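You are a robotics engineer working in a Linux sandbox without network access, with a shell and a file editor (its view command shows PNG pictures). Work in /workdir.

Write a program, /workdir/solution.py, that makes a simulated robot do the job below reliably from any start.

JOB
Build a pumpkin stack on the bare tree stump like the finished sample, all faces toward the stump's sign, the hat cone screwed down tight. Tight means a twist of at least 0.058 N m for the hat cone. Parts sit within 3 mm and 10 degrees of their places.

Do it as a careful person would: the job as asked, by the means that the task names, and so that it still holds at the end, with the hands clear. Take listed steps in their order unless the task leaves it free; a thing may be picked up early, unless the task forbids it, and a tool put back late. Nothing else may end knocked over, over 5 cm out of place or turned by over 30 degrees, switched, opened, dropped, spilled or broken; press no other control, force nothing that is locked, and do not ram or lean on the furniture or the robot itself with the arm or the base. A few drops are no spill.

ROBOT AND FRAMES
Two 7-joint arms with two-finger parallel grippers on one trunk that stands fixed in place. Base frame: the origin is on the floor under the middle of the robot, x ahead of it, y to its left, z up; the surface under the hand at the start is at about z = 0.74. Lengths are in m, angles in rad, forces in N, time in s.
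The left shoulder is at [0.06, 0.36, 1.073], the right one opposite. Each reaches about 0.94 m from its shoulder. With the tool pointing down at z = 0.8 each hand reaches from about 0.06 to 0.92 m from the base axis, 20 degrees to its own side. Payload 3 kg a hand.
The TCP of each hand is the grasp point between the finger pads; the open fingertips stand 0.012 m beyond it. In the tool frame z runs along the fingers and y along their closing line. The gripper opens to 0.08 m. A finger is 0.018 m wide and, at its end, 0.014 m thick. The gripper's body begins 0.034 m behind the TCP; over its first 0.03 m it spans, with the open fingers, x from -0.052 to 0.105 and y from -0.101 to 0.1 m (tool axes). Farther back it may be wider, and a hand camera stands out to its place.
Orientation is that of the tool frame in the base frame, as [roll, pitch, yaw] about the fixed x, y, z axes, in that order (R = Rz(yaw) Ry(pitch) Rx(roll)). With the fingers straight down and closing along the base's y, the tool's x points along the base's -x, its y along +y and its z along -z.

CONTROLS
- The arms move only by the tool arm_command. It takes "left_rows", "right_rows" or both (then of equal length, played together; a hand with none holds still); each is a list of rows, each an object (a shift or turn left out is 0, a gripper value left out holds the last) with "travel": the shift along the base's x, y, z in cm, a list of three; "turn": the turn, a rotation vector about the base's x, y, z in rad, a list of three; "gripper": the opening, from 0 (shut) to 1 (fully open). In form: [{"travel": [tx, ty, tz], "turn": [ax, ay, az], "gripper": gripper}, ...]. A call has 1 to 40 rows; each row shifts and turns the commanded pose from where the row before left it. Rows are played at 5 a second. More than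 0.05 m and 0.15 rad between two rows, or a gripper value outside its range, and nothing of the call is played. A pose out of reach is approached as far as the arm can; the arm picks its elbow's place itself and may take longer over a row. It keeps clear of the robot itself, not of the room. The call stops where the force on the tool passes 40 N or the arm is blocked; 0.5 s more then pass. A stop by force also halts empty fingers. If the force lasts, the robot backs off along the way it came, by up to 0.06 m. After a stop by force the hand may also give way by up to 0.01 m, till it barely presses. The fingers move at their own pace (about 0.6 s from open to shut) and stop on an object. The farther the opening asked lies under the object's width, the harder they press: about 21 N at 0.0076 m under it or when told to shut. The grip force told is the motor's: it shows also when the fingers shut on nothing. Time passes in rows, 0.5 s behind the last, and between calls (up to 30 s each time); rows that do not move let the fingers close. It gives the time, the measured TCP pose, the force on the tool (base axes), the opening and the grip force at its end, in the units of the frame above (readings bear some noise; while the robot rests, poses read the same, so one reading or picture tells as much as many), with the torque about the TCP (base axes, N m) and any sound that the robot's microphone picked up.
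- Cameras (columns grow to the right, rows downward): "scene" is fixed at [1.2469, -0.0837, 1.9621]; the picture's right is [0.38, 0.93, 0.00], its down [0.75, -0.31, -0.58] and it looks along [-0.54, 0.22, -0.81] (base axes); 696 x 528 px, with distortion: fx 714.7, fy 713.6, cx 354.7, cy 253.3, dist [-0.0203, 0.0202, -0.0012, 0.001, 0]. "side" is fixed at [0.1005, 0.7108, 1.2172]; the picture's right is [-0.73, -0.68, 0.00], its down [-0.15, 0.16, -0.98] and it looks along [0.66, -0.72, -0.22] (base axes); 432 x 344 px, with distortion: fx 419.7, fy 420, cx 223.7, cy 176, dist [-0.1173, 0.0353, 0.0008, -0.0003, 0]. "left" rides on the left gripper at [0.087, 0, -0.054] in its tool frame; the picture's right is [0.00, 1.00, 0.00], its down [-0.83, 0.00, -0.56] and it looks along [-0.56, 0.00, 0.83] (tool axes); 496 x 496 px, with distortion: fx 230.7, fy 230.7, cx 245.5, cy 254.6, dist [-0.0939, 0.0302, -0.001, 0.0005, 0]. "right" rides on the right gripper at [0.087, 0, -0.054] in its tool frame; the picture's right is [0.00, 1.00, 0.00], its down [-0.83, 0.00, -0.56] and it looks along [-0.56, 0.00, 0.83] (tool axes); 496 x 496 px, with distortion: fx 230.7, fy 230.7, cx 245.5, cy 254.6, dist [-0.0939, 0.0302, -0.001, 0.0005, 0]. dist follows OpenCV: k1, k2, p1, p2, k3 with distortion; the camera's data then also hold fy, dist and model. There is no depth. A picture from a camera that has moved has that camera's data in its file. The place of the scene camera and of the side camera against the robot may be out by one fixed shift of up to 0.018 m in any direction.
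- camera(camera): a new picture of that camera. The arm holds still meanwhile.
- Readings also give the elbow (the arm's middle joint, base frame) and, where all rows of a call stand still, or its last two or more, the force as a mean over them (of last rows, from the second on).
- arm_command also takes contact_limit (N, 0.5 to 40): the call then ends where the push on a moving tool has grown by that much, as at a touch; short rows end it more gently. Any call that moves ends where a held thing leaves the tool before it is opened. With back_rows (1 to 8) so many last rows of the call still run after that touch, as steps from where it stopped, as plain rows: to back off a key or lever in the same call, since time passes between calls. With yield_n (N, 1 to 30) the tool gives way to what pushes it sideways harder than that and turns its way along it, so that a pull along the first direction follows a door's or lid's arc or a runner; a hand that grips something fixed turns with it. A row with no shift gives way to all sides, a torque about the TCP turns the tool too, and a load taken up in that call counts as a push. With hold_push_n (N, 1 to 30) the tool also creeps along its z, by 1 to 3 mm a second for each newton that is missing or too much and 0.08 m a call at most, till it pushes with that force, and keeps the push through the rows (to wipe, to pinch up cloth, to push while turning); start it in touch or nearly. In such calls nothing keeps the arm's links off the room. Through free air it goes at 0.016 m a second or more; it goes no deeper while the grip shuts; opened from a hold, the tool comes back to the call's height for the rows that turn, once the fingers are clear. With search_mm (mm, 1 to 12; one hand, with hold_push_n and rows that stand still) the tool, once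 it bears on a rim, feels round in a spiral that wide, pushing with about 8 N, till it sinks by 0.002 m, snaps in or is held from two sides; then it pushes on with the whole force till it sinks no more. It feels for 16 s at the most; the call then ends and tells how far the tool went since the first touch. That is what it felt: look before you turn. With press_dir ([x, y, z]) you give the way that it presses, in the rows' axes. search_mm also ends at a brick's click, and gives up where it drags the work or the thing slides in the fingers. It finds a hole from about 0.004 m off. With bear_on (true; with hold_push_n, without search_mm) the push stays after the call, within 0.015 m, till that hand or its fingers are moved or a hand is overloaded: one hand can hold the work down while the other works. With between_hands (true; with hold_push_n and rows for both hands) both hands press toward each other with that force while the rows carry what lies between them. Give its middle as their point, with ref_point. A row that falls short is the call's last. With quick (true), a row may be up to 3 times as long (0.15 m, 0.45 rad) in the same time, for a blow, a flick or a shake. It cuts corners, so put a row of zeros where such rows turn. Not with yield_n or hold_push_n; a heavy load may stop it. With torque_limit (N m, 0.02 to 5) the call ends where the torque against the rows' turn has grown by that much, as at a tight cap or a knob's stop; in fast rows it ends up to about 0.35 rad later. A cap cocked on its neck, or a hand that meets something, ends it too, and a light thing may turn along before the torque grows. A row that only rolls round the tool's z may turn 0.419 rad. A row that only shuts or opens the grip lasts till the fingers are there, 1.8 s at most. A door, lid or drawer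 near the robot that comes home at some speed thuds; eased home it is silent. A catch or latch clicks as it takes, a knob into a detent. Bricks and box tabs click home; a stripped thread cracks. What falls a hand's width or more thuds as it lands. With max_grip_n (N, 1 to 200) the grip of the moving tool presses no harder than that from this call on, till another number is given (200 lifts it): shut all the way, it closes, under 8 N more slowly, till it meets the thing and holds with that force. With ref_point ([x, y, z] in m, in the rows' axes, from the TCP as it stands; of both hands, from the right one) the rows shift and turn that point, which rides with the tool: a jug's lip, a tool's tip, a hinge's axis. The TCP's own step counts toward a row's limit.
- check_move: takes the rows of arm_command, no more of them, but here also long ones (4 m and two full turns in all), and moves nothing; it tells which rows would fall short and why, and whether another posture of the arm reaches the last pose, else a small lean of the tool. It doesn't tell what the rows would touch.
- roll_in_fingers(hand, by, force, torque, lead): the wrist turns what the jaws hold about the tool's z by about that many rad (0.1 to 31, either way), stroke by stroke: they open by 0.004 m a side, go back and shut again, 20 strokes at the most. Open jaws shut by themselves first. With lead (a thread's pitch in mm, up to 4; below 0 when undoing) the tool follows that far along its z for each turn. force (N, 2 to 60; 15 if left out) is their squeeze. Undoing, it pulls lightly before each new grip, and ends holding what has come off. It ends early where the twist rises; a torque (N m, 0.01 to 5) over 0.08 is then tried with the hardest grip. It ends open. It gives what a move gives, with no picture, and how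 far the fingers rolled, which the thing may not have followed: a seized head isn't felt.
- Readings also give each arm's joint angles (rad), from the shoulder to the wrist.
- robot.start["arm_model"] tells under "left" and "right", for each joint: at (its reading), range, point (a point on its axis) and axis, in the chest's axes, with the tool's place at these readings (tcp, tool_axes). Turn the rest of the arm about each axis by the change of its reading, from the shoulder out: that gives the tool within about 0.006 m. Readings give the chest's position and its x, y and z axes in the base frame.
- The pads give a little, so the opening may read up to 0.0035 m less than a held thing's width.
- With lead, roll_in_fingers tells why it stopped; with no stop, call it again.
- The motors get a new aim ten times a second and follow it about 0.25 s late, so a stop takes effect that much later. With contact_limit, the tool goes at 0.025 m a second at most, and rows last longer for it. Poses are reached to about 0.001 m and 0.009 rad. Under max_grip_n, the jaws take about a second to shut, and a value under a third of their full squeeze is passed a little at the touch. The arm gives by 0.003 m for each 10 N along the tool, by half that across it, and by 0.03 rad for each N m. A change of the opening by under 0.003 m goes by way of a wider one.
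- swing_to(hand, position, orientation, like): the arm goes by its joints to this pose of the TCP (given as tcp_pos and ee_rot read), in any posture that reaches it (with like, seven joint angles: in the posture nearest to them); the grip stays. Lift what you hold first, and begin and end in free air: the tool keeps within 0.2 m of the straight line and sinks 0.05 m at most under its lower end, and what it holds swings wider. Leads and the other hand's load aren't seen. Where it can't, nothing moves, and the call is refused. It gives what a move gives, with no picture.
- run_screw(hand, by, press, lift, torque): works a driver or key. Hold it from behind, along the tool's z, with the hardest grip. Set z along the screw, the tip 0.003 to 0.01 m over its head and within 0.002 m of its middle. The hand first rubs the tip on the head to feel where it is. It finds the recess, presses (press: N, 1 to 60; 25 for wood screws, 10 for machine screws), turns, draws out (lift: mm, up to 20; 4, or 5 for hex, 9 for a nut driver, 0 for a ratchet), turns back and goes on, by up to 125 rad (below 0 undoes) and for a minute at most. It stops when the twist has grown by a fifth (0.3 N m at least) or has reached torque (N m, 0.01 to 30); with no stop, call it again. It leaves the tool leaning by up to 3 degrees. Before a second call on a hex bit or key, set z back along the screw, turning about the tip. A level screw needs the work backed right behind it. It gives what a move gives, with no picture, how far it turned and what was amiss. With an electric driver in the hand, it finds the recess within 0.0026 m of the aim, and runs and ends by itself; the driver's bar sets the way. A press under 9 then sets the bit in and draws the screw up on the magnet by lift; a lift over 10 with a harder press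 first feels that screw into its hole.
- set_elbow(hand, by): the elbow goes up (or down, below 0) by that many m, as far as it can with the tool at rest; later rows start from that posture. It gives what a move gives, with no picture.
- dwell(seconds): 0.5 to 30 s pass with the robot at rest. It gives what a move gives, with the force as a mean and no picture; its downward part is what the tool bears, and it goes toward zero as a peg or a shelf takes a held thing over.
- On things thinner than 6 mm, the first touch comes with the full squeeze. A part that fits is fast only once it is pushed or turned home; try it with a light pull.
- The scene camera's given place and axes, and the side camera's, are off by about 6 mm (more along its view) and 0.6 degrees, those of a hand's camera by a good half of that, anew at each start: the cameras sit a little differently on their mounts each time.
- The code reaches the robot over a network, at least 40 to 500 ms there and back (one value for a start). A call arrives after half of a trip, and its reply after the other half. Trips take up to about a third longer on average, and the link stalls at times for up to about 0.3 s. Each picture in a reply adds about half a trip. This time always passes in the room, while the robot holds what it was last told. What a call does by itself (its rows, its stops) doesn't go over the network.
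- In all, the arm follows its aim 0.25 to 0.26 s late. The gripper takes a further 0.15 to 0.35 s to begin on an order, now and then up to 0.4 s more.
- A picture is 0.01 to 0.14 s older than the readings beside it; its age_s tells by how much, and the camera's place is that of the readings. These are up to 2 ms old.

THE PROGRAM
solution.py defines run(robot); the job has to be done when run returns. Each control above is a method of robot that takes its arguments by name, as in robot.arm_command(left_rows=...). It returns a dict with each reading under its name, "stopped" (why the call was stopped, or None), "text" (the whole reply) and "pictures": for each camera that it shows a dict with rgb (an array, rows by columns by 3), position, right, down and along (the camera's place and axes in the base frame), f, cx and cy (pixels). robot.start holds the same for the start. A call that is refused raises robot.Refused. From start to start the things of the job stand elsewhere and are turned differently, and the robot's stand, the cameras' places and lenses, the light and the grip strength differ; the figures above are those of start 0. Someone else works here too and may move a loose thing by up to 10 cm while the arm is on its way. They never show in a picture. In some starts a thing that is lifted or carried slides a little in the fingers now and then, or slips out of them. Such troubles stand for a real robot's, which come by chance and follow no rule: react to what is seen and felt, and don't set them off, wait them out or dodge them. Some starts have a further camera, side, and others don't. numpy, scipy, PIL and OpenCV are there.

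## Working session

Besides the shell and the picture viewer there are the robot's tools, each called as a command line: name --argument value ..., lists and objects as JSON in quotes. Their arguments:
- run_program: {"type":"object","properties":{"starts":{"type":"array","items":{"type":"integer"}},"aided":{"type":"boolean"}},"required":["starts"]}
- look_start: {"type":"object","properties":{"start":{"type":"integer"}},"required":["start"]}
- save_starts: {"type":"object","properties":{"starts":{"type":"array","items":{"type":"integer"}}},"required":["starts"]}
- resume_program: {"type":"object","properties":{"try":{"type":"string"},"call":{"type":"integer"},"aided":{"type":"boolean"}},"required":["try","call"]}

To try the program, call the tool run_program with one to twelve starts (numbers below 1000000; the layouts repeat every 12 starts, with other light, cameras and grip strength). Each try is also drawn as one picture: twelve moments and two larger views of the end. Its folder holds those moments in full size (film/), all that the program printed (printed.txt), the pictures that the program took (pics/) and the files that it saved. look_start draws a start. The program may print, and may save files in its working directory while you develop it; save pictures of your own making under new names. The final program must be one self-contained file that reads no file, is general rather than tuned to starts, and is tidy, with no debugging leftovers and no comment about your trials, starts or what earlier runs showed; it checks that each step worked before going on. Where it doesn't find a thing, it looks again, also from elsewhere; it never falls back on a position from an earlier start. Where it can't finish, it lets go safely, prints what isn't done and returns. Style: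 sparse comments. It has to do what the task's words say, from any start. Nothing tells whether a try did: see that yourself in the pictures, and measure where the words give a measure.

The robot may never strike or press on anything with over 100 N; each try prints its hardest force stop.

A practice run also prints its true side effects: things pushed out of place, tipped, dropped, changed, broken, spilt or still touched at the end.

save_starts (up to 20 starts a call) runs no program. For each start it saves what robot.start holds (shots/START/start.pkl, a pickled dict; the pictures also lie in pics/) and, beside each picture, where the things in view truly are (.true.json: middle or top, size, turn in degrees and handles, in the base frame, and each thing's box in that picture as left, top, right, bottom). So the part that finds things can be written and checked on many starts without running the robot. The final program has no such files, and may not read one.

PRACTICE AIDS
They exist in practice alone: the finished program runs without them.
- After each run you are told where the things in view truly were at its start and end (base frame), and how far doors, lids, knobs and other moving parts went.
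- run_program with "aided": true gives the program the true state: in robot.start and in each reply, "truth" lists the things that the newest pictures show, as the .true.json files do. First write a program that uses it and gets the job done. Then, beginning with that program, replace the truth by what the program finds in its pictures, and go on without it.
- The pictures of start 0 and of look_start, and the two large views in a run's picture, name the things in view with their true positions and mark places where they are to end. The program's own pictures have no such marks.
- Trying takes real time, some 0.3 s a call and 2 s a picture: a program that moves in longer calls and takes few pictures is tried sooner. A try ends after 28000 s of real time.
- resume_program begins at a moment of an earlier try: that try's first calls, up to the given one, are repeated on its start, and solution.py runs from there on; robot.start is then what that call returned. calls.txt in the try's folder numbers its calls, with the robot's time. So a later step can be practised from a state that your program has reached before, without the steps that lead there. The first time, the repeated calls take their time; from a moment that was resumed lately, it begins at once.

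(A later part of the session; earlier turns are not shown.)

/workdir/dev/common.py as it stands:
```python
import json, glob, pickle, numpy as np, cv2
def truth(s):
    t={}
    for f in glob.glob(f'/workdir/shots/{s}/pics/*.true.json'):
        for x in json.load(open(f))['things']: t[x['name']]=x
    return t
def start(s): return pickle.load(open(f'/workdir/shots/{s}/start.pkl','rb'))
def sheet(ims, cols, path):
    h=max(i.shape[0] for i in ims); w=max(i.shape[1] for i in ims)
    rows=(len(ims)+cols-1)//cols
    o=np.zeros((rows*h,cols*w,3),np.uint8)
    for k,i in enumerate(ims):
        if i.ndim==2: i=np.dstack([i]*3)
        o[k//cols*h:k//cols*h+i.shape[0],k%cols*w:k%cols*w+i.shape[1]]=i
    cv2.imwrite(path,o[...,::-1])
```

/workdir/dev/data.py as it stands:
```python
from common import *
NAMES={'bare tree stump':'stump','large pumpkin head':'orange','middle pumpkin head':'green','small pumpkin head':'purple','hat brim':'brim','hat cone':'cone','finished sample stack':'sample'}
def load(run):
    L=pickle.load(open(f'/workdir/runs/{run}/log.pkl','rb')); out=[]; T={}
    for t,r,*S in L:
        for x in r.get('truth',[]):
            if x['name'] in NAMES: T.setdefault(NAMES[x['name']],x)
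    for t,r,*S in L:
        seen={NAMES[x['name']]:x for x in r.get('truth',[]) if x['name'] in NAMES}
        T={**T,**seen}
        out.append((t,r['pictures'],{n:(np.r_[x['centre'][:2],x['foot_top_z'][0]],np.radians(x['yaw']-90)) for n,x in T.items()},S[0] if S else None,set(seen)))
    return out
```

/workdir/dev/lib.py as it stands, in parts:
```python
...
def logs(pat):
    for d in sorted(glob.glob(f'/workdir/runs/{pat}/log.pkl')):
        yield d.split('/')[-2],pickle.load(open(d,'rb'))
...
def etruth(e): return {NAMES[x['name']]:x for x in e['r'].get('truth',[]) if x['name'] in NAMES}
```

```bash
cd /workdir; cat src/d_scene.py src/e_arm.py
```

```text
NEARBY = grid(np.linspace(-0.009, 0.009, 7), np.linspace(-0.009, 0.009, 7), [0])
ALONG_TABLE = 0.01 * np.eye(6)[:2]


def own_modes(twists):
    return np.stack([0 * twists, twists], 1)


def peak(spots, scores):
    best = spots[np.argmax(scores)]
    return spots[(scores > 0.95 * scores.max()) & (norm(spots - best) < 0.015)].mean(0)


def patch(centre, half, step=0.003):
    return centre + grid(np.arange(-half, half, step), np.arange(-half, half, step), [0])


class Scene:
    def __init__(self):
        self.stump, self.parts = Stump(), make_parts()
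        self.sample = stacked([self.stump] + self.parts)
        self.loose, self.held, self.built = [self.stump] + self.parts, [], []
        self.centre = self.spots = self.sides = self.wall = None

    def bulk(self, *without):
        for part in self.built:
            part.frame = self.stump.frame and self.stump.frame @ Frame(UP * part.seat)
        return bulk_of(t for t in [self.sample] + self.loose + self.held + self.built if t not in without)

    def margin(self, points):
        return (self.sides[:, 3] - points @ self.sides[:, :3].T).min(-1)

    def find_roughly(self, views, spots):
        """Place the work area from how large the coloured things look."""
        places = []
        for view, thing in itertools.product(views, self.loose[:-1]):
            scores = view.search(thing, spots, bulk_of([]))
            if scores.max() > 0.8:
                thing.frame = Frame(peak(spots, scores))
                fit([(thing, [view], bulk_of([]))], own_modes(0.1 * np.eye(6)[:3]), (5, 3, 2))
                places.append(thing.frame.at)
                thing.frame = None
        if len(places) > 1:
            middle = np.median(places, 0)
            self.centre = np.r_[np.mean([p for p in places if norm(p - middle) < 0.3] + [middle], 0)[:2], middle[2]]
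        return len(places) > 1

    def find_table(self, views, shoulders):
        """Fit a rectangle to the bright top; the side with plaster beyond it stands at the wall."""
        angles, reach = ROUND[::2], np.arange(0.05, 0.34, 0.004)
        out = heading(angles)[:, None, None]
        points = self.centre + out * reach[:, None] + np.cross(UP, out) * np.linspace(-0.11, 0.11, 23)[:, None, None]
        steps = 0
        for view in views:
            light = np.log(view.colours(points)[..., 0] + 30)
            steps += (np.clip(light[..., :-2] - light[..., 2:], -0.1, 0.15) * view.sees(points)[..., 1:-1]).mean(1)
        four = np.argmax(steps.max(1).reshape(4, -1).sum(0)) + np.arange(4) * 45
        normals, spans = heading(angles[four]), reach[1:-1][steps[four].argmax(1)]
        self.sides = np.c_[normals, normals @ self.centre + spans]
        self.centre = self.centre + spans @ normals / 2
        spots = patch(self.centre, 0.3)
        self.spots = spots[self.margin(spots) > 0]

        def plaster(side):
            plane = grid([side[3] - side[:3] @ self.centre + 0.04], np.linspace(-0.15, 0.15, 9), [0, 0.03, 0.06, 0.09])
            plane = Frame(self.centre).facing(bearing(side)).outer(plane)
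            return sum((painted("wall", v.colours(plane)) & v.sees(plane)).sum() for v in views) / (
                sum(v.sees(plane).sum() for v in views) + 5)

        far = [side for side in self.sides if (shoulders @ side[:3] < side[3]).all()]
        self.wall = max(far, key=plaster) + [0, 0, 0, 0.02]

    def find_sample(self, views):
        spots = patch(self.centre, 0.4)
        scores = sum(v.search(part, spots + UP * part.seat, bulk_of([])) for v in views for part in self.parts[:3])
        self.sample.frame = Frame(peak(spots, scores))
        return scores.max() > 0.6 * len(views)

    def track(self, view):
        self.sample.views.append(view)
        for thing in self.loose:
            bulk, needed = self.bulk(thing), 0.7
            if thing.frame:
                shown = view.sees(thing.frame.outer(thing.painted), bulk).mean()
                if view.match(thing, thing.frame.at + NEARBY, bulk, thing.frame.axes).max() > max(0.4, 0.55 * shown):
                    thing.views.append(view)
                    continue
                if shown > 0.75:
                    thing.frame = None
                else:
                    needed = 0.9
            spots = self.spots
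            for other in [self.sample] + self.loose:
                if other.frame and other is not thing:
                    spots = spots[norm(spots - other.frame.at) > other.radius + thing.radius - 0.008]
            scores = view.search(thing, spots, bulk)
            if scores.max() > needed:
                thing.frame, thing.views, thing.front_known = Frame(peak(spots, scores)), [view], False

    def calibrate(self):
        """Fit the camera's seat on the hand and the table's height along with all places."""
        things = [t for t in [self.sample] + self.loose if t.frame]
        modes = np.zeros((7 + 2 * len(things), 1 + len(things), 6))
        modes[:6, 0] = np.diag([0.004] * 3 + [0.008] * 3)
        modes[6, 1:, 2] = 0.02
        for k in range(len(things)):
            modes[7 + 2 * k:9 + 2 * k, 1 + k] = ALONG_TABLE
        fit([(t, t.views, self.bulk(t)) for t in things], modes, (7, 4, 2.5, 2))
        self.centre[2] = self.spots[:, 2] = self.sample.frame.at[2]

    def refine(self, thing):
        bulk = self.bulk(thing)
        fit([(thing, thing.views[-1:], bulk)], own_modes(ALONG_TABLE), (8, 4, 2))
        latest = thing.frame
        fit([(thing, thing.views[-6:], bulk)], own_modes(ALONG_TABLE), (4, 2))
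        if norm(thing.views[-1].project(latest.at) - thing.views[-1].project(thing.frame.at)) > 2:
            thing.frame, thing.views = latest, thing.views[-1:]
        if thing is self.stump:
            self.read_sign(bulk)
        elif thing.name == "cone":
            thing.front_known = True
        elif self.read_hole(thing, bulk):
            thing.front_known = thing.name == "brim" or self.read_face(thing, bulk) or thing.front_known

    def in_hand(self, thing, view, hold):
        """Where a held thing shows in the tool frame, given where it was last."""
        thing.frame, thing.views = view.tool @ hold, [view]
        tool = hold.inverse()
        x, y, z = tool.axes.T
        slides = [np.r_[0.003 * x, 0, 0, 0], np.r_[0.003 * z, 0, 0, 0]]
        fit([(thing, [view], bulk_of([]))], own_modes(np.array(slides)), (14, 7))
        turns = [0.05 * np.r_[np.cross(tool.at, y), y], np.r_[0, 0, 0, 0.1 * UP], np.r_[0.0005 * y, 0, 0, 0]]
        self.miss = fit([(thing, [view], bulk_of([]))], own_modes(np.array(slides + turns)), (7, 4, 2.5, 2))
        return view.tool.inverse() @ thing.frame

    def read_sign(self, bulk):
        stump = self.stump
        votes, shown = sum(view.front_votes(stump, bulk) for view in stump.views)
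        best = np.argmax(votes)
        near = votes[(best + np.arange(-10, 11)) % 360]
        if votes[best] > max(0.1, 0.55 * shown[best]) and near[10] - max(near[0], near[-1]) > 0.02:
            between = 0.5 * (near[9] - near[11]) / (near[9] - 2 * near[10] + near[11] - 1e-9)
            stump.frame, stump.front_known = stump.frame.facing(stump.frame.yaw + np.radians(best + between)), True

    def read_hole(self, part, bulk):
        corners, rim = 0, part.frame.outer(ring(0.0052, part.height, 360))
        for view in part.views:
            shade = view.sample(view.project(rim)[None])[0] @ part.outlines[-1][1]
            corners -= view.sees(rim, bulk).all() * (shade * np.exp(4j * ROUND)).mean()
        if abs(corners) > 2:
            part.frame = part.frame.facing(part.frame.yaw + np.angle(corners) / 4)
        return abs(corners) > 2

    def read_face(self, pumpkin, bulk):
        votes, shown = sum(view.front_votes(pumpkin, bulk) for view in pumpkin.views)[:, ::90]
        second, best = np.argsort(votes)[-2:]
        seen = votes[best] > max(0.05, 0.25 * shown[best], votes[second] + 0.05)
        only_side_left = votes[second] < -0.12 and votes[best] > -0.01
        if seen or only_side_left:
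            pumpkin.frame = pumpkin.frame.facing(pumpkin.frame.yaw + best * TAU / 4)
        return seen or only_side_left


STILL = {"travel": [0, 0, 0]}
SPARE_REACH = 0.008


def tool_axes(pose):
    out, lean = heading(pose[..., 3]), pose[..., 4:5]
    x = out * np.cos(lean) + UP * np.sin(lean)
    z = out * np.sin(lean) - UP * np.cos(lean)
    return np.stack([x, np.cross(z, x), z], -1)


def pose_of(tool):
    return np.r_[tool.at, bearing(tool.axes[:, 1]) + np.pi / 2, np.arctan2(tool.axes[2, 0], -tool.axes[2, 2])]


def raised(pose, by):
    return pose + np.multiply.outer(by, [0, 0, 1, 0, 0])


class Arm:
    """Poses are (x, y, z, bearing of the camera's side, lean of the fingers toward that side)."""

    def __init__(self, robot, side):
        self.robot, self.side, self.state = robot, side, robot.start
        model = robot.start["arm_model"][side]
        points, axes = np.array(model["point"]), np.array(model["axis"])
        self.shoulder = points[0] + robot.start["chest position"]
        self.mirror = np.sign(axes[0, 2])
        self.limits = np.array(model["range"])
        upper, fore = points[3] - points[0], points[4] - points[3]
        self.upper, self.fore = norm(upper), norm(fore)
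        self.upper_kink = np.arccos(abs(unit(upper) @ axes[2]))
        self.fore_kink = np.arccos(abs(unit(fore) @ axes[4]))
        self.crank = norm(np.cross(points[6] - points[5], axes[6]))
        self.hand = abs((model["tcp"] - points[5]) @ axes[6])
        self.sync()

    def read(self, name):
        return np.array(self.state[f"{self.side}_{name}"])

    def frame(self):
        return Frame(self.read("tcp_pos"), Rot.from_euler("xyz", self.read("ee_rot")).as_matrix())

    def measured(self):
        return self.unwind(pose_of(self.frame()))

    def sync(self):
        self.pose, self.axes = self.measured(), self.frame().axes

    def unwind(self, pose):
        pose = np.array(pose, float)
        middle = bearing(pose[..., :3] - self.shoulder) + np.pi - self.mirror * self.limits[6].mean()
        pose[..., 3] = middle + wrap(pose[..., 3] - middle)
        return pose

    def posture(self, pose):
        """Elbow-up joint angles, the reach left over, and the wrist's links as capsules."""
        axes = tool_axes(pose)
        z = axes[..., 2]
        flange = pose[..., :3] - self.hand * z
        forearm = unit(flange - self.shoulder)
        for _ in range(6):
            crank = unit(forearm - dot(forearm, z)[..., None] * z)
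            wrist = flange - self.crank * crank
            way = wrist - self.shoulder
            span, out = norm(way), heading(bearing(way))
            rise, gap = np.arcsin(way[..., 2] / span), self.upper**2 - self.fore**2
            lift = np.arccos(np.clip((span**2 + gap) / (2 * span * self.upper), -1, 1)) + self.upper_kink
            dip = np.arccos(np.clip((span**2 - gap) / (2 * span * self.fore), -1, 1)) + self.fore_kink
            forearm = out * np.cos(rise - dip)[..., None] + UP * np.sin(rise - dip)[..., None]
        elbow_axis, wrist_axis = np.cross(UP, out), unit(np.cross(forearm, z))
        roll = np.arctan2(dot(np.cross(elbow_axis, wrist_axis), forearm), dot(elbow_axis, wrist_axis))
        level = bearing(pose[..., :3] - self.shoulder) + np.pi - pose[..., 3]
        spin = level + wrap(np.arctan2(dot(crank, axes[..., 1]), -dot(crank, axes[..., 0])) - level)
        joints = np.stack([self.mirror * bearing(way), np.pi / 2 - rise - lift, 0 * span, lift + dip,
                           self.mirror * roll, np.arccos(dot(forearm, z)), self.mirror * spin], -1)
        aside = self.mirror * wrist_axis
        links = [(flange - 0.05 * z, flange + 0.08 * z, 0.048), (flange, wrist, 0.052),
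                 (wrist, wrist + 0.08 * aside, 0.058),
                 (wrist + 0.08 * aside, wrist + 0.05 * aside - 0.2 * forearm, 0.054),
                 (wrist - 0.2 * forearm, wrist - 0.38 * forearm, 0.07)]
        return joints, self.upper + self.fore - span, links

    def reaches(self, pose):
        joints, slack, _ = self.posture(pose)
        inside = (joints > self.limits[:, 0] + 0.2) & (joints < self.limits[:, 1] - 0.2)
        return inside.all(-1) & (slack > SPARE_REACH - 0.001) & (joints[..., 5] > 0.35)

    def drawn_in(self, pose):
        pose = np.array(pose, float)
        for _ in range(3):
            short = np.maximum(SPARE_REACH - self.posture(pose)[1], 0)
            pose[..., :3] -= heading(bearing(pose[..., :3] - self.shoulder)) * short[..., None]
        return pose

    def play(self, rows, **options):
        self.state = self.robot.arm_command(**{f"{self.side}_rows": rows}, **options)
        arrived = not self.state["stopped"] and norm(self.read("tcp_pos") - self.pose[:3]) < 0.006
        if not arrived or "hold_push_n" in options:
            self.sync()
        return arrived

    def move(self, *goals, step=0.03, turn_step=0.14, **options):
        rows = []
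        for goal in goals:
            start, way = self.pose, goal - self.pose
            count = int(max(norm(way[:3]) / step, norm(way[3:]) / turn_step)) + 1
            for k in range(count):
                self.pose = start + way * (k + 1) / count
                axes = tool_axes(self.pose)
                turn = Rot.from_matrix(axes @ self.axes.T).as_rotvec()
                self.axes = axes
                rows.append({"travel": (way[:3] / count * 100).tolist(), "turn": turn.tolist()})
                if len(rows) == 39:
                    if not self.play(rows, **options):
                        return False
                    rows = []
        return self.play(rows + [STILL], **options)

    def settle(self, goal, within=0.0004):
        for _ in range(4):
            error = goal - self.measured()
            if norm(error[:2]) < within and abs(error[2]) < 0.001 and norm(error[3:]) < 0.01:
                break
            if not self.move(self.pose + 0.8 * error, step=0.004, contact_limit=5):
                return False
        return True

    def grip(self, width):
        self.play([{"gripper": float(np.clip(width / 0.08, 0, 1))}, STILL, STILL])
        return self.read("width")
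```

```bash
cd /workdir; cat src/f_plan.py src/g_job.py src/z_debug.py
```

```text
LEANS = np.array([0, 0.14, -0.14, 0.28, -0.28, 0.4, -0.4, 0.52, 0.64, 0.76, 0.88])
TRAVEL_HEIGHT = 0.25
GAP = 0.006


def hand_boxes(width):
    """Low and high corners, in the tool frame, of the fingers, the body and the camera."""
    y = width / 2
    return np.array([[(-0.009, y, -0.012), (0.009, y + 0.016, 0.012)], [(-0.009, -y - 0.016, -0.012), (0.009, -y, 0.012)],
                     [(-0.011, y, -0.034), (0.011, y + 0.027, -0.012)], [(-0.011, -y - 0.027, -0.034), (0.011, -y, -0.012)],
                     [(-0.022, -0.102, -0.064), (0.022, 0.102, -0.034)], [(-0.033, -0.105, -0.155), (0.033, 0.105, -0.064)],
                     [(-0.052, -0.022, -0.085), (0, 0.022, -0.04)], [(0, -0.008, -0.095), (0.08, 0.008, -0.055)],
                     [(0.068, -0.016, -0.074), (0.106, 0.016, -0.036)]])


def jaw_width(thing):
    return min(thing.grip_width + 0.024, 0.08)


class Planner:
    def __init__(self, arm, scene):
        self.arm, self.scene, self.gap = arm, scene, GAP
        self.random = np.random.default_rng(0)

    def obstacles(self, *without):
        scene = self.scene
        return scene.bulk(*without, *scene.held, *(scene.built if scene.stump in without else []))

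    def clearance(self, poses, width, bulk, load=0.0):
        """Distance of the hand, its load and the wrist from things, table and wall; -1 out of reach."""
        at, axes, boxes = poses[..., :3], tool_axes(poses), hand_boxes(width)
        wall, level = self.scene.wall, self.scene.centre[2]
        local = (bulk[:, :3] - at[..., None, :]) @ axes
        gaps = [np.where(self.arm.reaches(poses), 1, -1)]
        for k, (low, high) in enumerate(boxes):
            corners = at[..., None, :] + grid(*zip(low, high)) @ np.swapaxes(axes, -1, -2)
            gaps.append((norm(local - np.clip(local, low, high)) - bulk[:, 3]).min(-1))
            gaps.append(wall[3] - (corners @ wall[:3]).max(-1))
            if k > 3:
                gaps.append(3 * (corners[..., 2].min(-1) - level) - 2 * GAP)
        for start, end, radius in self.arm.posture(poses)[2] + [(at, at - 0.005 * UP, load)]:
            way, offsets = (end - start)[..., None, :], bulk[:, :3] - start[..., None, :]
            along = np.clip(dot(offsets, way) / dot(way, way), 0, 1)[..., None]
            gaps.append((norm(offsets - along * way) - bulk[:, 3]).min(-1) - radius)
            gaps.append(wall[3] - np.maximum(start @ wall[:3], end @ wall[:3]) - radius)
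        return np.min(gaps, 0)

    def ascent(self, poses):
        rise = np.maximum(self.scene.centre[2] + TRAVEL_HEIGHT - poses[..., 2], 0)
        return self.arm.drawn_in([raised(poses, share * rise) for share in (0.15, 0.35, 0.55, 0.75, 1)])

    def access(self, poses, width, bulk, load=0.0):
        gaps = self.clearance(poses, width, bulk, load)
        free = gaps > GAP
        if free.any():
            gaps[free] = np.minimum(gaps[free], self.clearance(self.ascent(poses[free]), width, bulk, load).min(0))
        return gaps

    def route(self, goal, width, bulk, load=0.0):
        """Waypoints to the goal: straight, over the top, or by way of a turn far from the wall."""
        start = self.arm.pose
        up, down = list(self.ascent(start)), list(self.ascent(goal))[::-1]
        hub = self.scene.centre + UP * TRAVEL_HEIGHT - 0.06 * self.scene.wall[:3]
        for stops in ([], up + down, up + [np.r_[hub, start[3:]], np.r_[hub, goal[3:]]] + down):
            stops = [start] + stops + [goal]
            legs = [np.linspace(a, b, int(max(norm((b - a)[:3]) / 0.025, norm((b - a)[3:]) / 0.13)) + 2)[1:]
                    for a, b in zip(stops, stops[1:]) if norm(b - a) > 1e-4]
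            path = self.arm.drawn_in(np.concatenate(legs + [[goal]]))
            if self.clearance(path, width, bulk, load).min() > (0.025 if len(stops) == 2 else GAP / 2):
                break
        return path

    def cost(self, poses, thing, *without):
        gaps = self.access(poses, jaw_width(thing), self.obstacles(thing, *without), min(thing.radius, 0.028))
        return np.where(gaps > self.gap, abs(poses[..., 4]) + 40 * np.maximum(0.025 - gaps, 0), np.inf)

    def holds(self, thing, foot, bearings, leans):
        bearings, leans = np.broadcast_arrays(bearings, leans)
        at = foot + UP * (thing.grip_height + 0.004 * np.minimum(abs(leans), 0.6)[..., None] * (thing.name in ("brim", "stump")))
        return self.arm.unwind(np.concatenate([at, bearings[..., None], leans[..., None]], -1))

    def grasps(self, thing):
        poses = self.holds(thing, thing.frame.at, *grid(ROUND[::5], LEANS).T)
        return poses, self.cost(poses, thing)

    def threading_cost(self, part, poses):
        """Cost of poses that hold the part at its seat, with the straight way down the post."""
        top = raised(poses, STUD_TOP + 0.005 - part.seat)
        low = raised(poses, np.maximum(self.scene.centre[2] + STUD_TOP - 0.032 - poses[..., 2], 0))
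        return np.where(self.arm.reaches(top), self.cost(low, part, self.scene.stump), np.inf)

    def grasp(self, thing, to_thread=False):
        poses, costs = self.grasps(thing)
        poses, costs = poses[np.isfinite(costs)], costs[np.isfinite(costs)]
        if to_thread and len(poses):
            stump = self.scene.stump.frame
            bearings = poses[:, 3:4] + stump.yaw - thing.frame.yaw + thing.twins
            seated = [self.holds(thing, stump.at + UP * thing.seat, bearings + play, poses[:, 4:]) for play in (-0.1, 0.1)]
            costs += np.maximum(*(self.threading_cost(thing, s) for s in seated)).min(1)
            costs += 0.1 * abs(wrap(poses[:, 3] - thing.frame.yaw, TAU / len(thing.twins)))
        return poses[np.argmin(costs)] if np.isfinite(costs).any() else None

    def shift(self, thing, wanted):
        """The thing, a grasp on it and a new place for it, after which wanted() holds."""
        scene, before = self.scene, thing.frame
        grasp = self.grasp(thing)
        if grasp is None:
            return None
        spots = patch(before.at, 0.3, 0.015)
        spots = spots[scene.margin(spots) > 0.05]
        room = np.min([norm(spots - t.frame.at) - t.radius - thing.radius
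                       for t in [scene.sample] + scene.loose if t.frame and t is not thing], 0)
        spots, room = spots[room > 0.015], room[room > 0.015]
        if thing is scene.stump:
            order, turns = np.argsort(norm(spots - before.at))[:60], np.zeros(1)
        else:
            upright = self.holds(thing, spots[:, None], np.tile(ROUND[::30], (len(spots), 1)), 0)
            handy = (self.clearance(upright, jaw_width(thing), scene.bulk(thing)) > 0.015).mean(1)
            order, turns = np.argsort(norm(spots - before.at) - handy - 5 * np.minimum(room, 0.05))[:20], wrap(ROUND[::30])
        self.gap = 2 * GAP
        try:
            for spot in spots[order]:
                poses = self.holds(thing, spot, grasp[3] + turns, grasp[4])
                costs = self.cost(poses, thing) + 0.05 * abs(turns)
                for k in np.argsort(costs)[:np.isfinite(costs).sum()]:
                    thing.frame = Frame(spot).facing(before.yaw + turns[k])
                    if wanted():
                        return thing, grasp, thing.frame
        finally:
            thing.frame, self.gap = before, GAP
        return None

    def make_way(self, part):
        def graspable():
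            return self.grasp(part) is not None

        def threadable():
            return self.grasp(part, True) is not None

        if graspable():
            return self.shift(part, threadable) or self.shift(self.scene.stump, threadable)
        for other in sorted(set(self.scene.loose) - {part}, key=lambda t: t.seat):
            place, other.frame = other.frame, None
            in_the_way = graspable()
            other.frame = place
            plan = in_the_way and self.shift(other, graspable)
            if plan:
                return plan
        return None

    def viewpoint(self, eye, thing, points, normals, weights, width, load):
        """A pose from which the hand's camera, at eye in the tool frame, sees the points well."""
        count, middle = 1500, points.mean(0)
        draw = self.random.uniform([0, 0.5, 0.13, -0.6, -0.45], [TAU, 1.3, 0.33, 0.6, 0.6], (count, 5))
        around, rise, distance, skew, lean = draw.T
        eyes = middle + (heading(around) * np.cos(rise)[:, None] + UP * np.sin(rise)[:, None]) * distance[:, None]
        poses = np.c_[eyes, around + skew, lean]
        axes = tool_axes(poses)
        poses[:, :3] -= axes @ eye.at
        poses = self.arm.unwind(poses)
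        local = (np.r_[points, thing.frame.outer(thing.painted[::7])] - poses[:, None, :3]) @ axes
        ahead = eye.inner(local)
        shown = past_hand(eye.at, local, width) & past_bulk(eye.at, local, np.array([[0, 0, 0, 1.2 * load]]))
        shown &= abs(ahead[..., :2]).max(-1) < 0.85 * ahead[..., 2]
        bulk = self.obstacles()
        worth = sharpness(eyes[:, None], points, normals).clip(0, 0.5) * weights * shown.mean(1)[:, None] ** 4
        good = np.flatnonzero((worth.sum(1) > 0) & self.arm.reaches(poses))
        good = good[self.access(poses[good], width, bulk, load) > 0.02]
        others = self.scene.bulk(thing, *self.scene.held)
        scores = [worth[k] @ past_bulk(eyes[k], points, others) / (1 + 0.05 * abs(poses[k, 3] - self.arm.pose[3])
                                                                 + 0.2 * abs(lean[k]) - 0.5 * (poses[k, 2] - middle[2])) for k in good]
        return poses[good[np.argmax(scores)]] if len(good) else None

    def stroke(self, cone):
        """Start and end of the longest clockwise turn round the cone, as upright as may be."""
        best, most = None, 0
        for lean in LEANS:
            poses = self.holds(cone, self.scene.stump.frame.at + UP * cone.seat, ROUND[::5], lean)
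            poses = poses[np.argsort(poses[:, 3])]
            runs, count = ndimage.label(self.threading_cost(cone, poses) < abs(lean) + 0.6)
            for run in range(1, count + 1):
                worth = (runs == run).sum() / (1 + 3 * abs(lean))
                if worth > most:
                    best, most = poses[runs == run][[-1, 0]], worth
        return best


DOWN = [0, 0, -1]


class Setback(Exception):
    """A step did not work out; it may be tried again after a fresh look."""


class Job:
    def __init__(self, robot):
        self.robot, self.scene, self.mount = robot, Scene(), np.zeros(6)
        self.arms = [Arm(robot, "left"), Arm(robot, "right")]
        self.arm = self.plan = self.hold = self.view = None
        self.tight = False

    @property
    def load(self):
        return min(sum(thing.radius for thing in self.scene.held), 0.028)

    def picture(self, camera):
        return self.robot.camera(camera=camera)["pictures"][camera]

    def snap(self):
        self.view = View(self.picture(self.arm.side), self.mount, self.arm.frame(), self.arm.read("width"))
        return self.view

    def look(self):
        view = self.snap()
        for thing in self.scene.held:
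            thing.frame = view.tool @ self.hold
        self.scene.track(view)

    def go(self, pose, *without):
        path = self.plan.route(pose, self.arm.read("width"), self.plan.obstacles(*without), self.load)
        if not self.arm.move(*path, step=0.04):
            raise Setback(f"a move was cut short ({self.arm.state['stopped']})")

    def overview(self, turn):
        centre = self.scene.centre
        outward = bearing(centre - self.arm.shoulder)
        at = centre + 0.33 * UP - 0.04 * heading(outward)
        return self.arm.drawn_in(self.arm.unwind([*at, outward + np.pi + self.arm.mirror * turn, 0.25]))

    def survey(self):
        scene = self.scene
        room = grid(np.arange(0.2, 1.1, 0.005), np.arange(-0.8, 0.8, 0.005), [self.arms[0].shoulder[2] - 0.22])
        if not scene.find_roughly([View(self.robot.start["pictures"]["scene"])], room):
            for arm in self.arms:
                park(arm)
            if not scene.find_roughly([View(self.picture(camera)) for camera in self.robot.start["pictures"]], room):
                raise Setback("the parts are nowhere to be seen")
        self.arm, idle = sorted(self.arms, key=lambda arm: norm(arm.shoulder - scene.centre))
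        self.plan = Planner(self.arm, scene)
        park(idle)
        self.arm.move(self.arm.drawn_in(raised(self.arm.pose, max(scene.centre[2] + 0.3 - self.arm.pose[2], 0))))
        views, shoulders = [], np.array([arm.shoulder for arm in self.arms])
        for turn in (0, -1.3, 1.3, 0.6, -0.6, 2.2):
            self.arm.move(*self.arm.drawn_in(np.linspace(self.arm.pose, self.overview(turn), 6)[1:]))
            views.append(self.snap())
            if scene.find_roughly(views[-2:], patch(scene.centre, 0.33)) and len(views) > 2 and scene.find_sample(views):
                break
        else:
            raise Setback("the sample is nowhere to be seen")
        scene.centre += (scene.sample.frame.at - scene.centre) / 3
        for _ in range(2):
            scene.find_table(views, shoulders)
        for view in views:
            scene.track(view)
        scene.calibrate()
        scene.find_table(views, shoulders)

    def find(self, thing):
        turns = iter((0, 1.3, -1.3, 2.6, 0.6))
        while not (thing.frame and thing.views):
            turn = next(turns, None)
            if turn is None:
                raise Setback(f"the {thing.name} is nowhere to be seen")
            self.go(self.overview(turn))
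            self.look()
        self.scene.refine(thing)

    def look_at(self, thing, bearings, weights):
        out = heading(thing.frame.yaw + np.asarray(bearings))
        points = thing.frame.at + 0.95 * thing.radius * out + 0.6 * thing.height * UP
        pose = self.plan.viewpoint(self.view.tool.inverse() @ self.view.eye, thing, points, unit(out + 0.15 * UP),
                                   weights, self.arm.read("width"), self.load)
        self.go(self.overview(0) if pose is None else pose)
        self.look()

    def study(self, thing, looks):
        """Find the thing and look at the sides not yet seen until its front is known."""
        self.find(thing)
        for _ in range(looks):
            if thing.front_known:
                break
            sides = ROUND[::30]
            out = heading(thing.frame.yaw + sides)
            points = thing.middle() + thing.radius * out
            seen = sum(sharpness(v.eye.at, points, out) * v.sees(points, self.scene.bulk(thing)) for v in thing.views)
            self.look_at(thing, sides, np.exp(-8 * seen))
            self.find(thing)
        return thing.front_known

    def pick(self, thing, grasp):
        arm, scene, planned = self.arm, self.scene, thing.frame
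        if abs(arm.read("width") - jaw_width(thing)) > 0.004:
            arm.grip(jaw_width(thing))
        self.go(arm.drawn_in(raised(grasp, 0.05)))
        self.look()
        if not thing.frame or self.view not in thing.views or norm(thing.frame.at - planned.at) > 0.01:
            raise Setback(f"the {thing.name} is not where it was")
        if not scene.built:
            scene.calibrate()
        scene.refine(thing)
        grasp = grasp + np.r_[thing.frame.at - planned.at, 0, 0]
        if self.plan.clearance(grasp, jaw_width(thing), self.plan.obstacles(thing)) < 0.002:
            raise Setback(f"the way to the {thing.name} is no longer free")
        if not (arm.move(raised(grasp, 0.03), grasp, step=0.005, contact_limit=4) and arm.settle(grasp, 0.0007)):
            raise Setback(f"the hand met something at the {thing.name}")
        width = arm.grip(0)
        thing.views = []
        if abs(width - thing.grip_width) > 0.004:
            raise Setback(f"the fingers missed the {thing.name}")
        self.hold = arm.frame().inverse() @ thing.frame
        self.hold.at[1] -= self.hold.outer(UP * thing.grip_height)[1]
        scene.loose.remove(thing)
        scene.held.append(thing)
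        self.look()

    def holding_at(self, frame):
        return self.arm.unwind(pose_of(frame @ self.hold.inverse()))

    def let_go(self, into):
        thing = self.scene.held.pop()
        thing.frame = self.arm.frame() @ self.hold
        into.append(thing)
        self.arm.grip(jaw_width(thing))
        self.arm.move(*self.plan.ascent(self.arm.pose), step=0.02)

    def set_down(self, place):
        low = self.holding_at(place)
        if self.scene.stump in self.scene.held:
            self.arm.move(raised(self.arm.pose, 0.003), raised(low, 0.003), step=0.005, contact_limit=8)
        else:
            self.go(self.arm.drawn_in(raised(low, 0.02)))
        self.arm.move(raised(low, -0.001), step=0.003, contact_limit=3)
        self.let_go(self.scene.loose)
        self.scene.loose[-1].frame = place

    def line_up(self, part):
        """Bring the part over the post; return the pose that would hold it at its seat."""
        scene, stump = self.scene, self.scene.stump
        arrived = None
        for _ in range(5):
            if not self.study(stump, 5):
                raise Setback("the stump's sign is nowhere to be seen")
            poses = np.array([self.holding_at(stump.frame @ Frame(UP * part.seat).facing(twin)) for twin in part.twins])
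            costs = self.plan.threading_cost(part, poses) + 0.1 * abs(poses[:, 3] - self.arm.pose[3])
            if arrived is not None and (abs(poses - arrived) < [0.004] * 3 + [0.15] * 2).all(1).any():
                return poses[np.argmin(norm(poses - arrived))]
            if not np.isfinite(costs).any():
                break
            arrived = poses[np.argmin(costs)]
            self.go(self.arm.drawn_in(raised(arrived, STUD_TOP + 0.025 - part.seat)))
            self.look()
        raise Setback(f"the {part.name} cannot be brought over the post")

    def thread(self, part):
        arm = self.arm
        seated = self.line_up(part)
        over = raised(seated, STUD_TOP + 0.004 - part.seat)
        low = raised(seated, max(self.scene.centre[2] + STUD_TOP - 0.031 - seated[2], 0))
        entered = seated[2] + (POST_TOP - 0.005 - part.seat if part.name != "cone" else 0.0065)
        arm.move(over, step=0.005, contact_limit=3)
        arm.settle(over)
        self.scene.stump.views = []
        for twist in (0, 0.05, -0.1, 0.15, -0.2):
            if twist:
                arm.move(arm.pose + [0, 0, 0.002, twist, 0], step=0.002, contact_limit=5)
            if arm.move(raised(arm.pose, low[2] - arm.pose[2]), step=0.003, contact_limit=3) or arm.pose[2] < entered:
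                break
            arm.play([STILL] * 3, hold_push_n=4, search_mm=3, press_dir=DOWN)
            if arm.pose[2] < entered:
                arm.move(raised(arm.pose, min(low[2] - arm.pose[2], 0)), step=0.003, contact_limit=5)
                break
        else:
            raise Setback(f"the {part.name} does not go onto the post")
        self.let_go(self.scene.built)

    def inspect(self, part):
        scene, stump = self.scene, self.scene.stump
        self.look_at(stump, [-0.65, 0, 0.65], np.ones(3))
        self.find(stump)

    def screw(self, cone):
        arm, stump = self.arm, self.scene.stump
        start, end = self.plan.stroke(cone)
        self.go(arm.drawn_in(raised(start, 0.05)))
        self.look()
        self.find(stump)
        start, end = raised(self.plan.stroke(cone), 0.005)
        arm.move(raised(start, 0.02), start, step=0.005, contact_limit=4)
        for k in range(int(40 / (start[3] - end[3])) + 1):
            arm.settle(raised(start, -min(0.004, 0.001 * k * (start[3] - end[3]) / TAU)))
            arm.grip(0)
            arm.move(arm.pose + [0, 0, 0, end[3] - start[3], 0], turn_step=0.14, hold_push_n=12, press_dir=DOWN, torque_limit=0.12)
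            if arm.state["stopped"]:
                self.tight = True
                break
            self.snap()
            arm.grip(jaw_width(cone))
            arm.move(*raised(np.array([np.r_[start[:3], arm.pose[3], start[4]], start]), 0.004))
        self.snap()
        arm.grip(jaw_width(cone))
        arm.move(*self.plan.ascent(arm.pose), step=0.02)
        stump.views = []
        self.inspect(cone)

    def recover(self):
        arm, scene = self.arm, self.scene
        if scene.held and arm.read("width") < scene.held[0].grip_width - 0.005:
            thing = scene.held.pop()
            thing.frame, thing.front_known = None, False
            scene.loose.append(thing)
        if not scene.held and arm.read("grasp_force") > 5:
            arm.grip(arm.read("width") + 0.024)
        arm.move(*self.plan.ascent(arm.pose), step=0.02)

    def place(self, part):
        for _ in range(6):
            try:
                if part not in self.scene.held:
                    if not self.study(self.scene.stump, 6):
                        raise Setback("the stump's sign is nowhere to be seen")
                    grasp = self.plan.grasp(part, True) if self.study(part, 4) and self.scene.stump.front_known else None
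                    if not (self.scene.stump.frame and self.scene.stump.front_known):
                        continue
                    if grasp is None:
                        shift = self.plan.make_way(part)
                        if not shift:
                            raise Setback(f"the {part.name} cannot be reached")
                        self.pick(*shift[:2])
                        self.set_down(shift[2])
                        continue
                    self.pick(part, grasp)
                self.thread(part)
                self.inspect(part)
                return
            except Setback as setback:
                print(setback)
                self.recover()
        raise Setback("too many setbacks")

    def build(self):
        self.survey()
        for part in self.scene.parts:
            self.place(part)
        self.screw(self.scene.parts[-1])


def park(arm):
    arm.move(arm.unwind([*(arm.shoulder + [0.3, 0.1 * arm.shoulder[1], 0.18]), np.pi, 0]))


def run(robot):
    job = Job(robot)
    try:
        job.build()
    except Setback as setback:
        print("Not done:", setback)


import pickle, traceback
_run = run
_N = {'bare tree stump':'stump','large pumpkin head':'orange','middle pumpkin head':'green','small pumpkin head':'purple','hat brim':'brim','hat cone':'cone','finished sample stack':'sample'}
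class _Spy:
    def __init__(s, r): s.r=r; s.log=[]; s.T={}; s.t=0; s.f=open('notes.txt','w'); s.n=0; s.job=None
    def note(s,*a): print(f'[{s.n} {s.t:.0f}s]',*a,file=s.f,flush=True)
    def __getattr__(s, k):
        v=getattr(s.r,k)
        if k in('start','Refused'): return v
        def call(**kw):
            s.n+=1
            r=v(**kw); j=s.job; s.t=r.get('clock',s.t)
            s.T.update({_N[x['name']]:x for x in r.get('truth',[]) if x['name'] in _N})
            e=dict(n=s.n,k=k,kw=kw,r=r)
            if k=='camera' and j and j.arm:
                e.update(state=j.arm.state,mount=j.mount.copy(),held=[t.name for t in j.scene.held],built=[t.name for t in j.scene.built],hold=j.hold and (j.hold.at.copy(),j.hold.axes),level=j.scene.centre[2],frames={t.name:t.frame and (t.frame.at,t.frame.axes) for t in [j.scene.stump,j.scene.sample]+j.scene.parts})
            s.log.append(e)
            if k!='camera' and (r['stopped'] or 'hold_push_n' in kw or 'reach' in r['text'] or 'sound' in r):
                side=j.arm.side if j.arm else 'left'
                s.note('  call',k,{a:b for a,b in kw.items() if 'rows' not in a and a!='press_dir'},'z',r[side+'_tcp_pos'][2],'F',r[side+'_force'],'M',r[side+'_moment'],'|',r['stopped'],'|',r['text'].split('clock')[0][:300].replace('\n',' '),r.get('sound',''))
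            return r
        return call
def _err(spy,t):
    x=spy.T.get(t.name)
    if not t.frame: return f'{t.name} none'
    if not x: return f'{t.name} {t.frame.at.round(4)} {np.degrees(t.frame.yaw):.1f} {t.front_known} v{len(t.views)}'
    c=t.frame.outer(UP*(.079 if t.name=='stump' else t.height/2))
    return f"{t.name} err {((c-x['centre'])*1e3).round(1)} yaw {np.degrees(wrap(t.frame.yaw-np.radians(x['yaw']-90),TAU/len(t.twins))):.1f} tilt {np.degrees(np.arccos(min(1,t.frame.axes[2,2]))):.0f}/{x['tilt']} {t.front_known} v{len(t.views)}"
def run(robot):
    np.set_printoptions(suppress=True,precision=4,linewidth=200,legacy='1.25')
    spy=_Spy(robot)
    def wrapm(c,name,after=None,before=True):
        f=getattr(c,name,None)
        if f is None: return
        def g(self,*a,**k):
            if c is Job: spy.job=self
            if before: spy.note(name,*[getattr(x,'name',x.at if isinstance(x,Frame) else x) for x in a])
            o=f(self,*a,**k)
            if after: after(self,o,*a)
            return o
        setattr(c,name,g)
    for n in ('survey','pick','set_down','thread','inspect','screw','recover','place','stand_up','tighten'): wrapm(Job,n)
    wrapm(Job,'let_go',lambda j,o,*a:spy.note('let_go'),False)
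    wrapm(Job,'look',lambda j,o:spy.note('  look',j.arm.pose.round(2),*[_err(spy,t)+f' w {j.arm.read("width")} hold {j.hold.at}' for t in j.scene.held]),False)
    wrapm(Scene,'refine',lambda s,o,t:spy.note('    ',_err(spy,t)),False)
    wrapm(Scene,'calibrate',lambda s,o:spy.note('    cal',(spy.job.mount*1e3).round(1),s.centre),False)
    wrapm(Setback,'__init__',lambda s,o,*a:spy.note('SETBACK',*a),False)
    globals()['note']=spy.note
    try: _run(spy)
    except BaseException: spy.note(traceback.format_exc()); print(traceback.format_exc()[-500:])
    print('t',round(spy.t),'calls',spy.n)
    pickle.dump(spy.log,open('log.pkl','wb'))
```

```bash
cd /workdir; cat show.sh calls.py dev/lib.py; ls runs | tail -15; bash show.sh 008_start1 . 200 | tail -50
```

```text
# usage: show.sh run [pattern]
sed -E 's/; the commanded pose is now the measured one//g; s/\| stopped in row [0-9]+ \((left|right) hand\): ([^|]*)\|.*/| \2/' runs/$1/notes.txt | grep -E "${2:-.}" | cut -c1-${3:-190}
import pickle,sys,numpy as np
np.set_printoptions(suppress=True,precision=4,linewidth=200)
L=pickle.load(open(f'runs/{sys.argv[1]}/log.pkl','rb')); side=[e for e in L if 'state' in e][0]['kw']['camera']
for e in L[int(sys.argv[2])-1:int(sys.argv[3])]:
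    r=e['r']
    if e['k']=='camera': print(e['n'],'pic',[(x['name'][-12:],x['centre'],x['yaw'],x['tilt']) for x in r.get('truth',[]) if len(sys.argv)>4 and any(w in x['name'] for w in sys.argv[4:])]); continue
    rows=e['kw'].get(side+'_rows',[])
    print(e['n'],r['clock'],len(rows),(10*np.sum([x.get('travel',[0,0,0]) for x in rows],0)).round(1),np.sum([x.get('turn',[0,0,0]) for x in rows],0).round(3),[round(x['gripper'],2) for x in rows if 'gripper' in x][:2],[k[:6] for k in e['kw'] if 'rows' not in k],r[side+'_tcp_pos'],r[side+'_ee_rot'],r[side+'_width'],r[side+'_force'],r[side+'_moment'][2],(r['stopped'] or '')[:25])
import glob
for _f in sorted(glob.glob('/workdir/src/[a-y]_*.py')): exec(compile(open(_f).read(),_f,'exec'))
from data import load,NAMES
from common import truth,start,sheet,pickle
np.set_printoptions(suppress=True,linewidth=200)
def hview(l,mount):
    side,p=list(l[1].items())[0]; S=l[3]
    return View(p,mount,Frame(S[side+'_tcp_pos'],Rot.from_euler('xyz',S[side+'_ee_rot']).as_matrix()),S[side+'_width'])
def logs(pat):
    for d in sorted(glob.glob(f'/workdir/runs/{pat}/log.pkl')):
        yield d.split('/')[-2],pickle.load(open(d,'rb'))
def eview(e):
    side=e['kw']['camera']; S=e['state']
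    return View(e['r']['pictures'][side],e['mount'].copy(),Frame(S[side+'_tcp_pos'],Rot.from_euler('xyz',S[side+'_ee_rot']).as_matrix()),S[side+'_width'])
def etruth(e): return {NAMES[x['name']]:x for x in e['r'].get('truth',[]) if x['name'] in NAMES}
007_start0
007_start3
007_start8
008_start0
008_start1
008_start10
008_start11
008_start2
008_start3
008_start4
008_start5
008_start6
008_start7
008_start8
008_start9
[102 250s] let_go
[102 250s] inspect brim
[104 256s]   look [ 0.59  0.17  1.03  3.76 -0.15]
[104 256s]      stump err [-0.7  0.7  1.6] yaw 0.1 tilt 0/0 True v1
[104 256s] place cone
[104 256s]      stump err [-0.7  0.7  1.6] yaw 0.1 tilt 0/0 True v1
[104 256s]      cone err [0.1 1.1 1.6] yaw -6.0 tilt 0/0 True v14
[104 256s] pick stump [0.7343 0.2677 1.0426 0.     0.    ]
[107 265s]   look [0.73 0.27 1.09 0.   0.  ]
[107 265s]      stump err [-0.3  0.8  1.6] yaw 0.0 tilt 0/0 True v2
[110 270s]   look [0.73 0.27 1.04 0.   0.  ] stump err [-0.3  0.6  1.6] yaw 0.0 tilt 0/0 True v0 w 0.0056 hold [ 0.0003 -0.0006  0.1603]
[110 270s] set_down [0.7043 0.2677 0.8816]
[112 274s]   call arm_command {'contact_limit': 3} z 1.0481 F [2.3, 0.6, 0.7] M [0.06, 0.05, 0.04] | the force on the tool changed by as much as was asked; the commanded pose now lies on the row's lin
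[114 278s] let_go
[116 284s]   look [0.7  0.28 1.21 3.02 0.25]
[118 287s]   look [0.73 0.28 1.21 1.72 0.25]
[120 292s]   look [0.73 0.28 1.21 4.32 0.25]
[122 300s]   look [0.73 0.28 1.21 0.42 0.25]
[124 304s]   look [0.71 0.28 1.21 2.42 0.25]
[124 304s] SETBACK the stump is nowhere to be seen
[124 304s] recover
[127 308s]   look [0.7  0.28 1.21 3.02 0.25]
[129 311s]   look [0.73 0.28 1.21 1.72 0.25]
[131 317s]   look [0.73 0.28 1.21 4.32 0.25]
[133 324s]   look [0.73 0.28 1.21 0.42 0.25]
[135 328s]   look [0.71 0.28 1.21 2.42 0.25]
[135 328s] SETBACK the stump is nowhere to be seen
[135 328s] recover
[138 332s]   look [0.7  0.28 1.21 3.02 0.25]
[140 336s]   look [0.73 0.28 1.21 1.72 0.25]
[142 341s]   look [0.73 0.28 1.21 4.32 0.25]
[144 348s]   look [0.73 0.28 1.21 0.42 0.25]
[146 353s]   look [0.71 0.28 1.21 2.42 0.25]
[146 353s] SETBACK the stump is nowhere to be seen
[146 353s] recover
[149 357s]   look [0.7  0.28 1.21 3.02 0.25]
[151 360s]   look [0.73 0.28 1.21 1.72 0.25]
[153 365s]   look [0.73 0.28 1.21 4.32 0.25]
[155 373s]   look [0.73 0.28 1.21 0.42 0.25]
[157 377s]   look [0.71 0.28 1.21 2.42 0.25]
[157 377s] SETBACK the stump is nowhere to be seen
[157 377s] recover
[160 381s]   look [0.7  0.28 1.21 3.02 0.25]
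[162 384s]   look [0.73 0.28 1.21 1.72 0.25]
[164 390s]   look [0.73 0.28 1.21 4.32 0.25]
[166 397s]   look [0.73 0.28 1.21 0.42 0.25]
[168 402s]   look [0.71 0.28 1.21 2.42 0.25]
[168 402s] SETBACK the stump is nowhere to be seen
[168 402s] recover
[169 404s] SETBACK too many setbacks
```

```bash
cd /workdir/dev; cat common.py | head -40; cat > v1.py <<'EOF'
from lib import *
import sys
run=sys.argv[1]; ns=[int(a) for a in sys.argv[2:]]
for name,L in logs(run):
    ims=[]
    for e in L:
        if e['k']=='camera' and e['n'] in ns:
            im=e['r']['pictures'][e['kw']['camera']]['rgb'].copy()
            cv2.putText(im,str(e['n']),(5,20),0,0.7,(255,0,0),2)
            ims.append(im)
            print(e['n'],{k:(x['centre'],x['yaw'],x['tilt']) for k,x in etruth(e).items()})
    sheet(ims,min(3,len(ims)),'/workdir/dev/o.png')
EOF
python v1.py 008_start1 104 110 116 118 120 122
```

```text
import json, glob, pickle, numpy as np, cv2
def truth(s):
    t={}
    for f in glob.glob(f'/workdir/shots/{s}/pics/*.true.json'):
        for x in json.load(open(f))['things']: t[x['name']]=x
    return t
def start(s): return pickle.load(open(f'/workdir/shots/{s}/start.pkl','rb'))
def sheet(ims, cols, path):
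    h=max(i.shape[0] for i in ims); w=max(i.shape[1] for i in ims)
    rows=(len(ims)+cols-1)//cols
    o=np.zeros((rows*h,cols*w,3),np.uint8)
    for k,i in enumerate(ims):
        if i.ndim==2: i=np.dstack([i]*3)
        o[k//cols*h:k//cols*h+i.shape[0],k%cols*w:k%cols*w+i.shape[1]]=i
    cv2.imwrite(path,o[...,::-1])
104 {'stump': ([0.735, 0.267, 0.959], -50.0, 0), 'orange': ([0.735, 0.267, 0.93], -49.0, 0), 'green': ([0.735, 0.268, 0.967], -50.0, 0), 'purple': ([0.735, 0.267, 0.998], -55.0, 0), 'brim': ([0.735, 0.267, 1.02], -55.0, 0), 'cone': ([0.884, 0.297, 0.905], -84.0, 0), 'sample': ([0.799, 0.41, 0.979], -45.0, 0)}
110 {'stump': ([0.735, 0.267, 0.959], -50.0, 0), 'orange': ([0.735, 0.267, 0.93], -49.0, 0), 'green': ([0.735, 0.268, 0.967], -50.0, 0), 'purple': ([0.735, 0.267, 0.998], -54.0, 0), 'brim': ([0.735, 0.267, 1.02], -54.0, 0), 'cone': ([0.884, 0.297, 0.905], -84.0, 0), 'sample': ([0.799, 0.41, 0.979], -45.0, 0)}
116 {'stump': ([0.734, 0.27, 0.959], -47.0, 0), 'orange': ([0.735, 0.269, 0.93], -47.0, 0), 'green': ([0.734, 0.27, 0.967], -47.0, 0), 'purple': ([0.734, 0.27, 0.998], -47.0, 0), 'brim': ([0.734, 0.27, 1.02], -47.0, 0), 'cone': ([0.884, 0.297, 0.905], -84.0, 0), 'sample': ([0.799, 0.41, 0.979], -45.0, 0)}
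118 {'stump': ([0.734, 0.27, 0.959], -47.0, 0), 'orange': ([0.735, 0.269, 0.93], -47.0, 0), 'green': ([0.734, 0.27, 0.967], -47.0, 0), 'purple': ([0.734, 0.27, 0.998], -47.0, 0), 'brim': ([0.734, 0.27, 1.02], -47.0, 0), 'cone': ([0.884, 0.297, 0.905], -84.0, 0), 'sample': ([0.799, 0.41, 0.979], -45.0, 0)}
120 {'stump': ([0.734, 0.27, 0.959], -47.0, 0), 'orange': ([0.735, 0.269, 0.93], -47.0, 0), 'green': ([0.734, 0.27, 0.967], -47.0, 0), 'purple': ([0.734, 0.27, 0.998], -47.0, 0), 'brim': ([0.734, 0.27, 1.02], -47.0, 0), 'cone': ([0.884, 0.297, 0.905], -84.0, 0), 'sample': ([0.799, 0.41, 0.979], -45.0, 0)}
122 {'stump': ([0.734, 0.27, 0.959], -47.0, 0), 'orange': ([0.735, 0.269, 0.93], -47.0, 0), 'green': ([0.734, 0.27, 0.967], -47.0, 0), 'purple': ([0.734, 0.27, 0.998], -47.0, 0), 'brim': ([0.734, 0.27, 1.02], -47.0, 0), 'cone': ([0.884, 0.297, 0.905], -84.0, 0), 'sample': ([0.799, 0.41, 0.979], -45.0, 0)}
```

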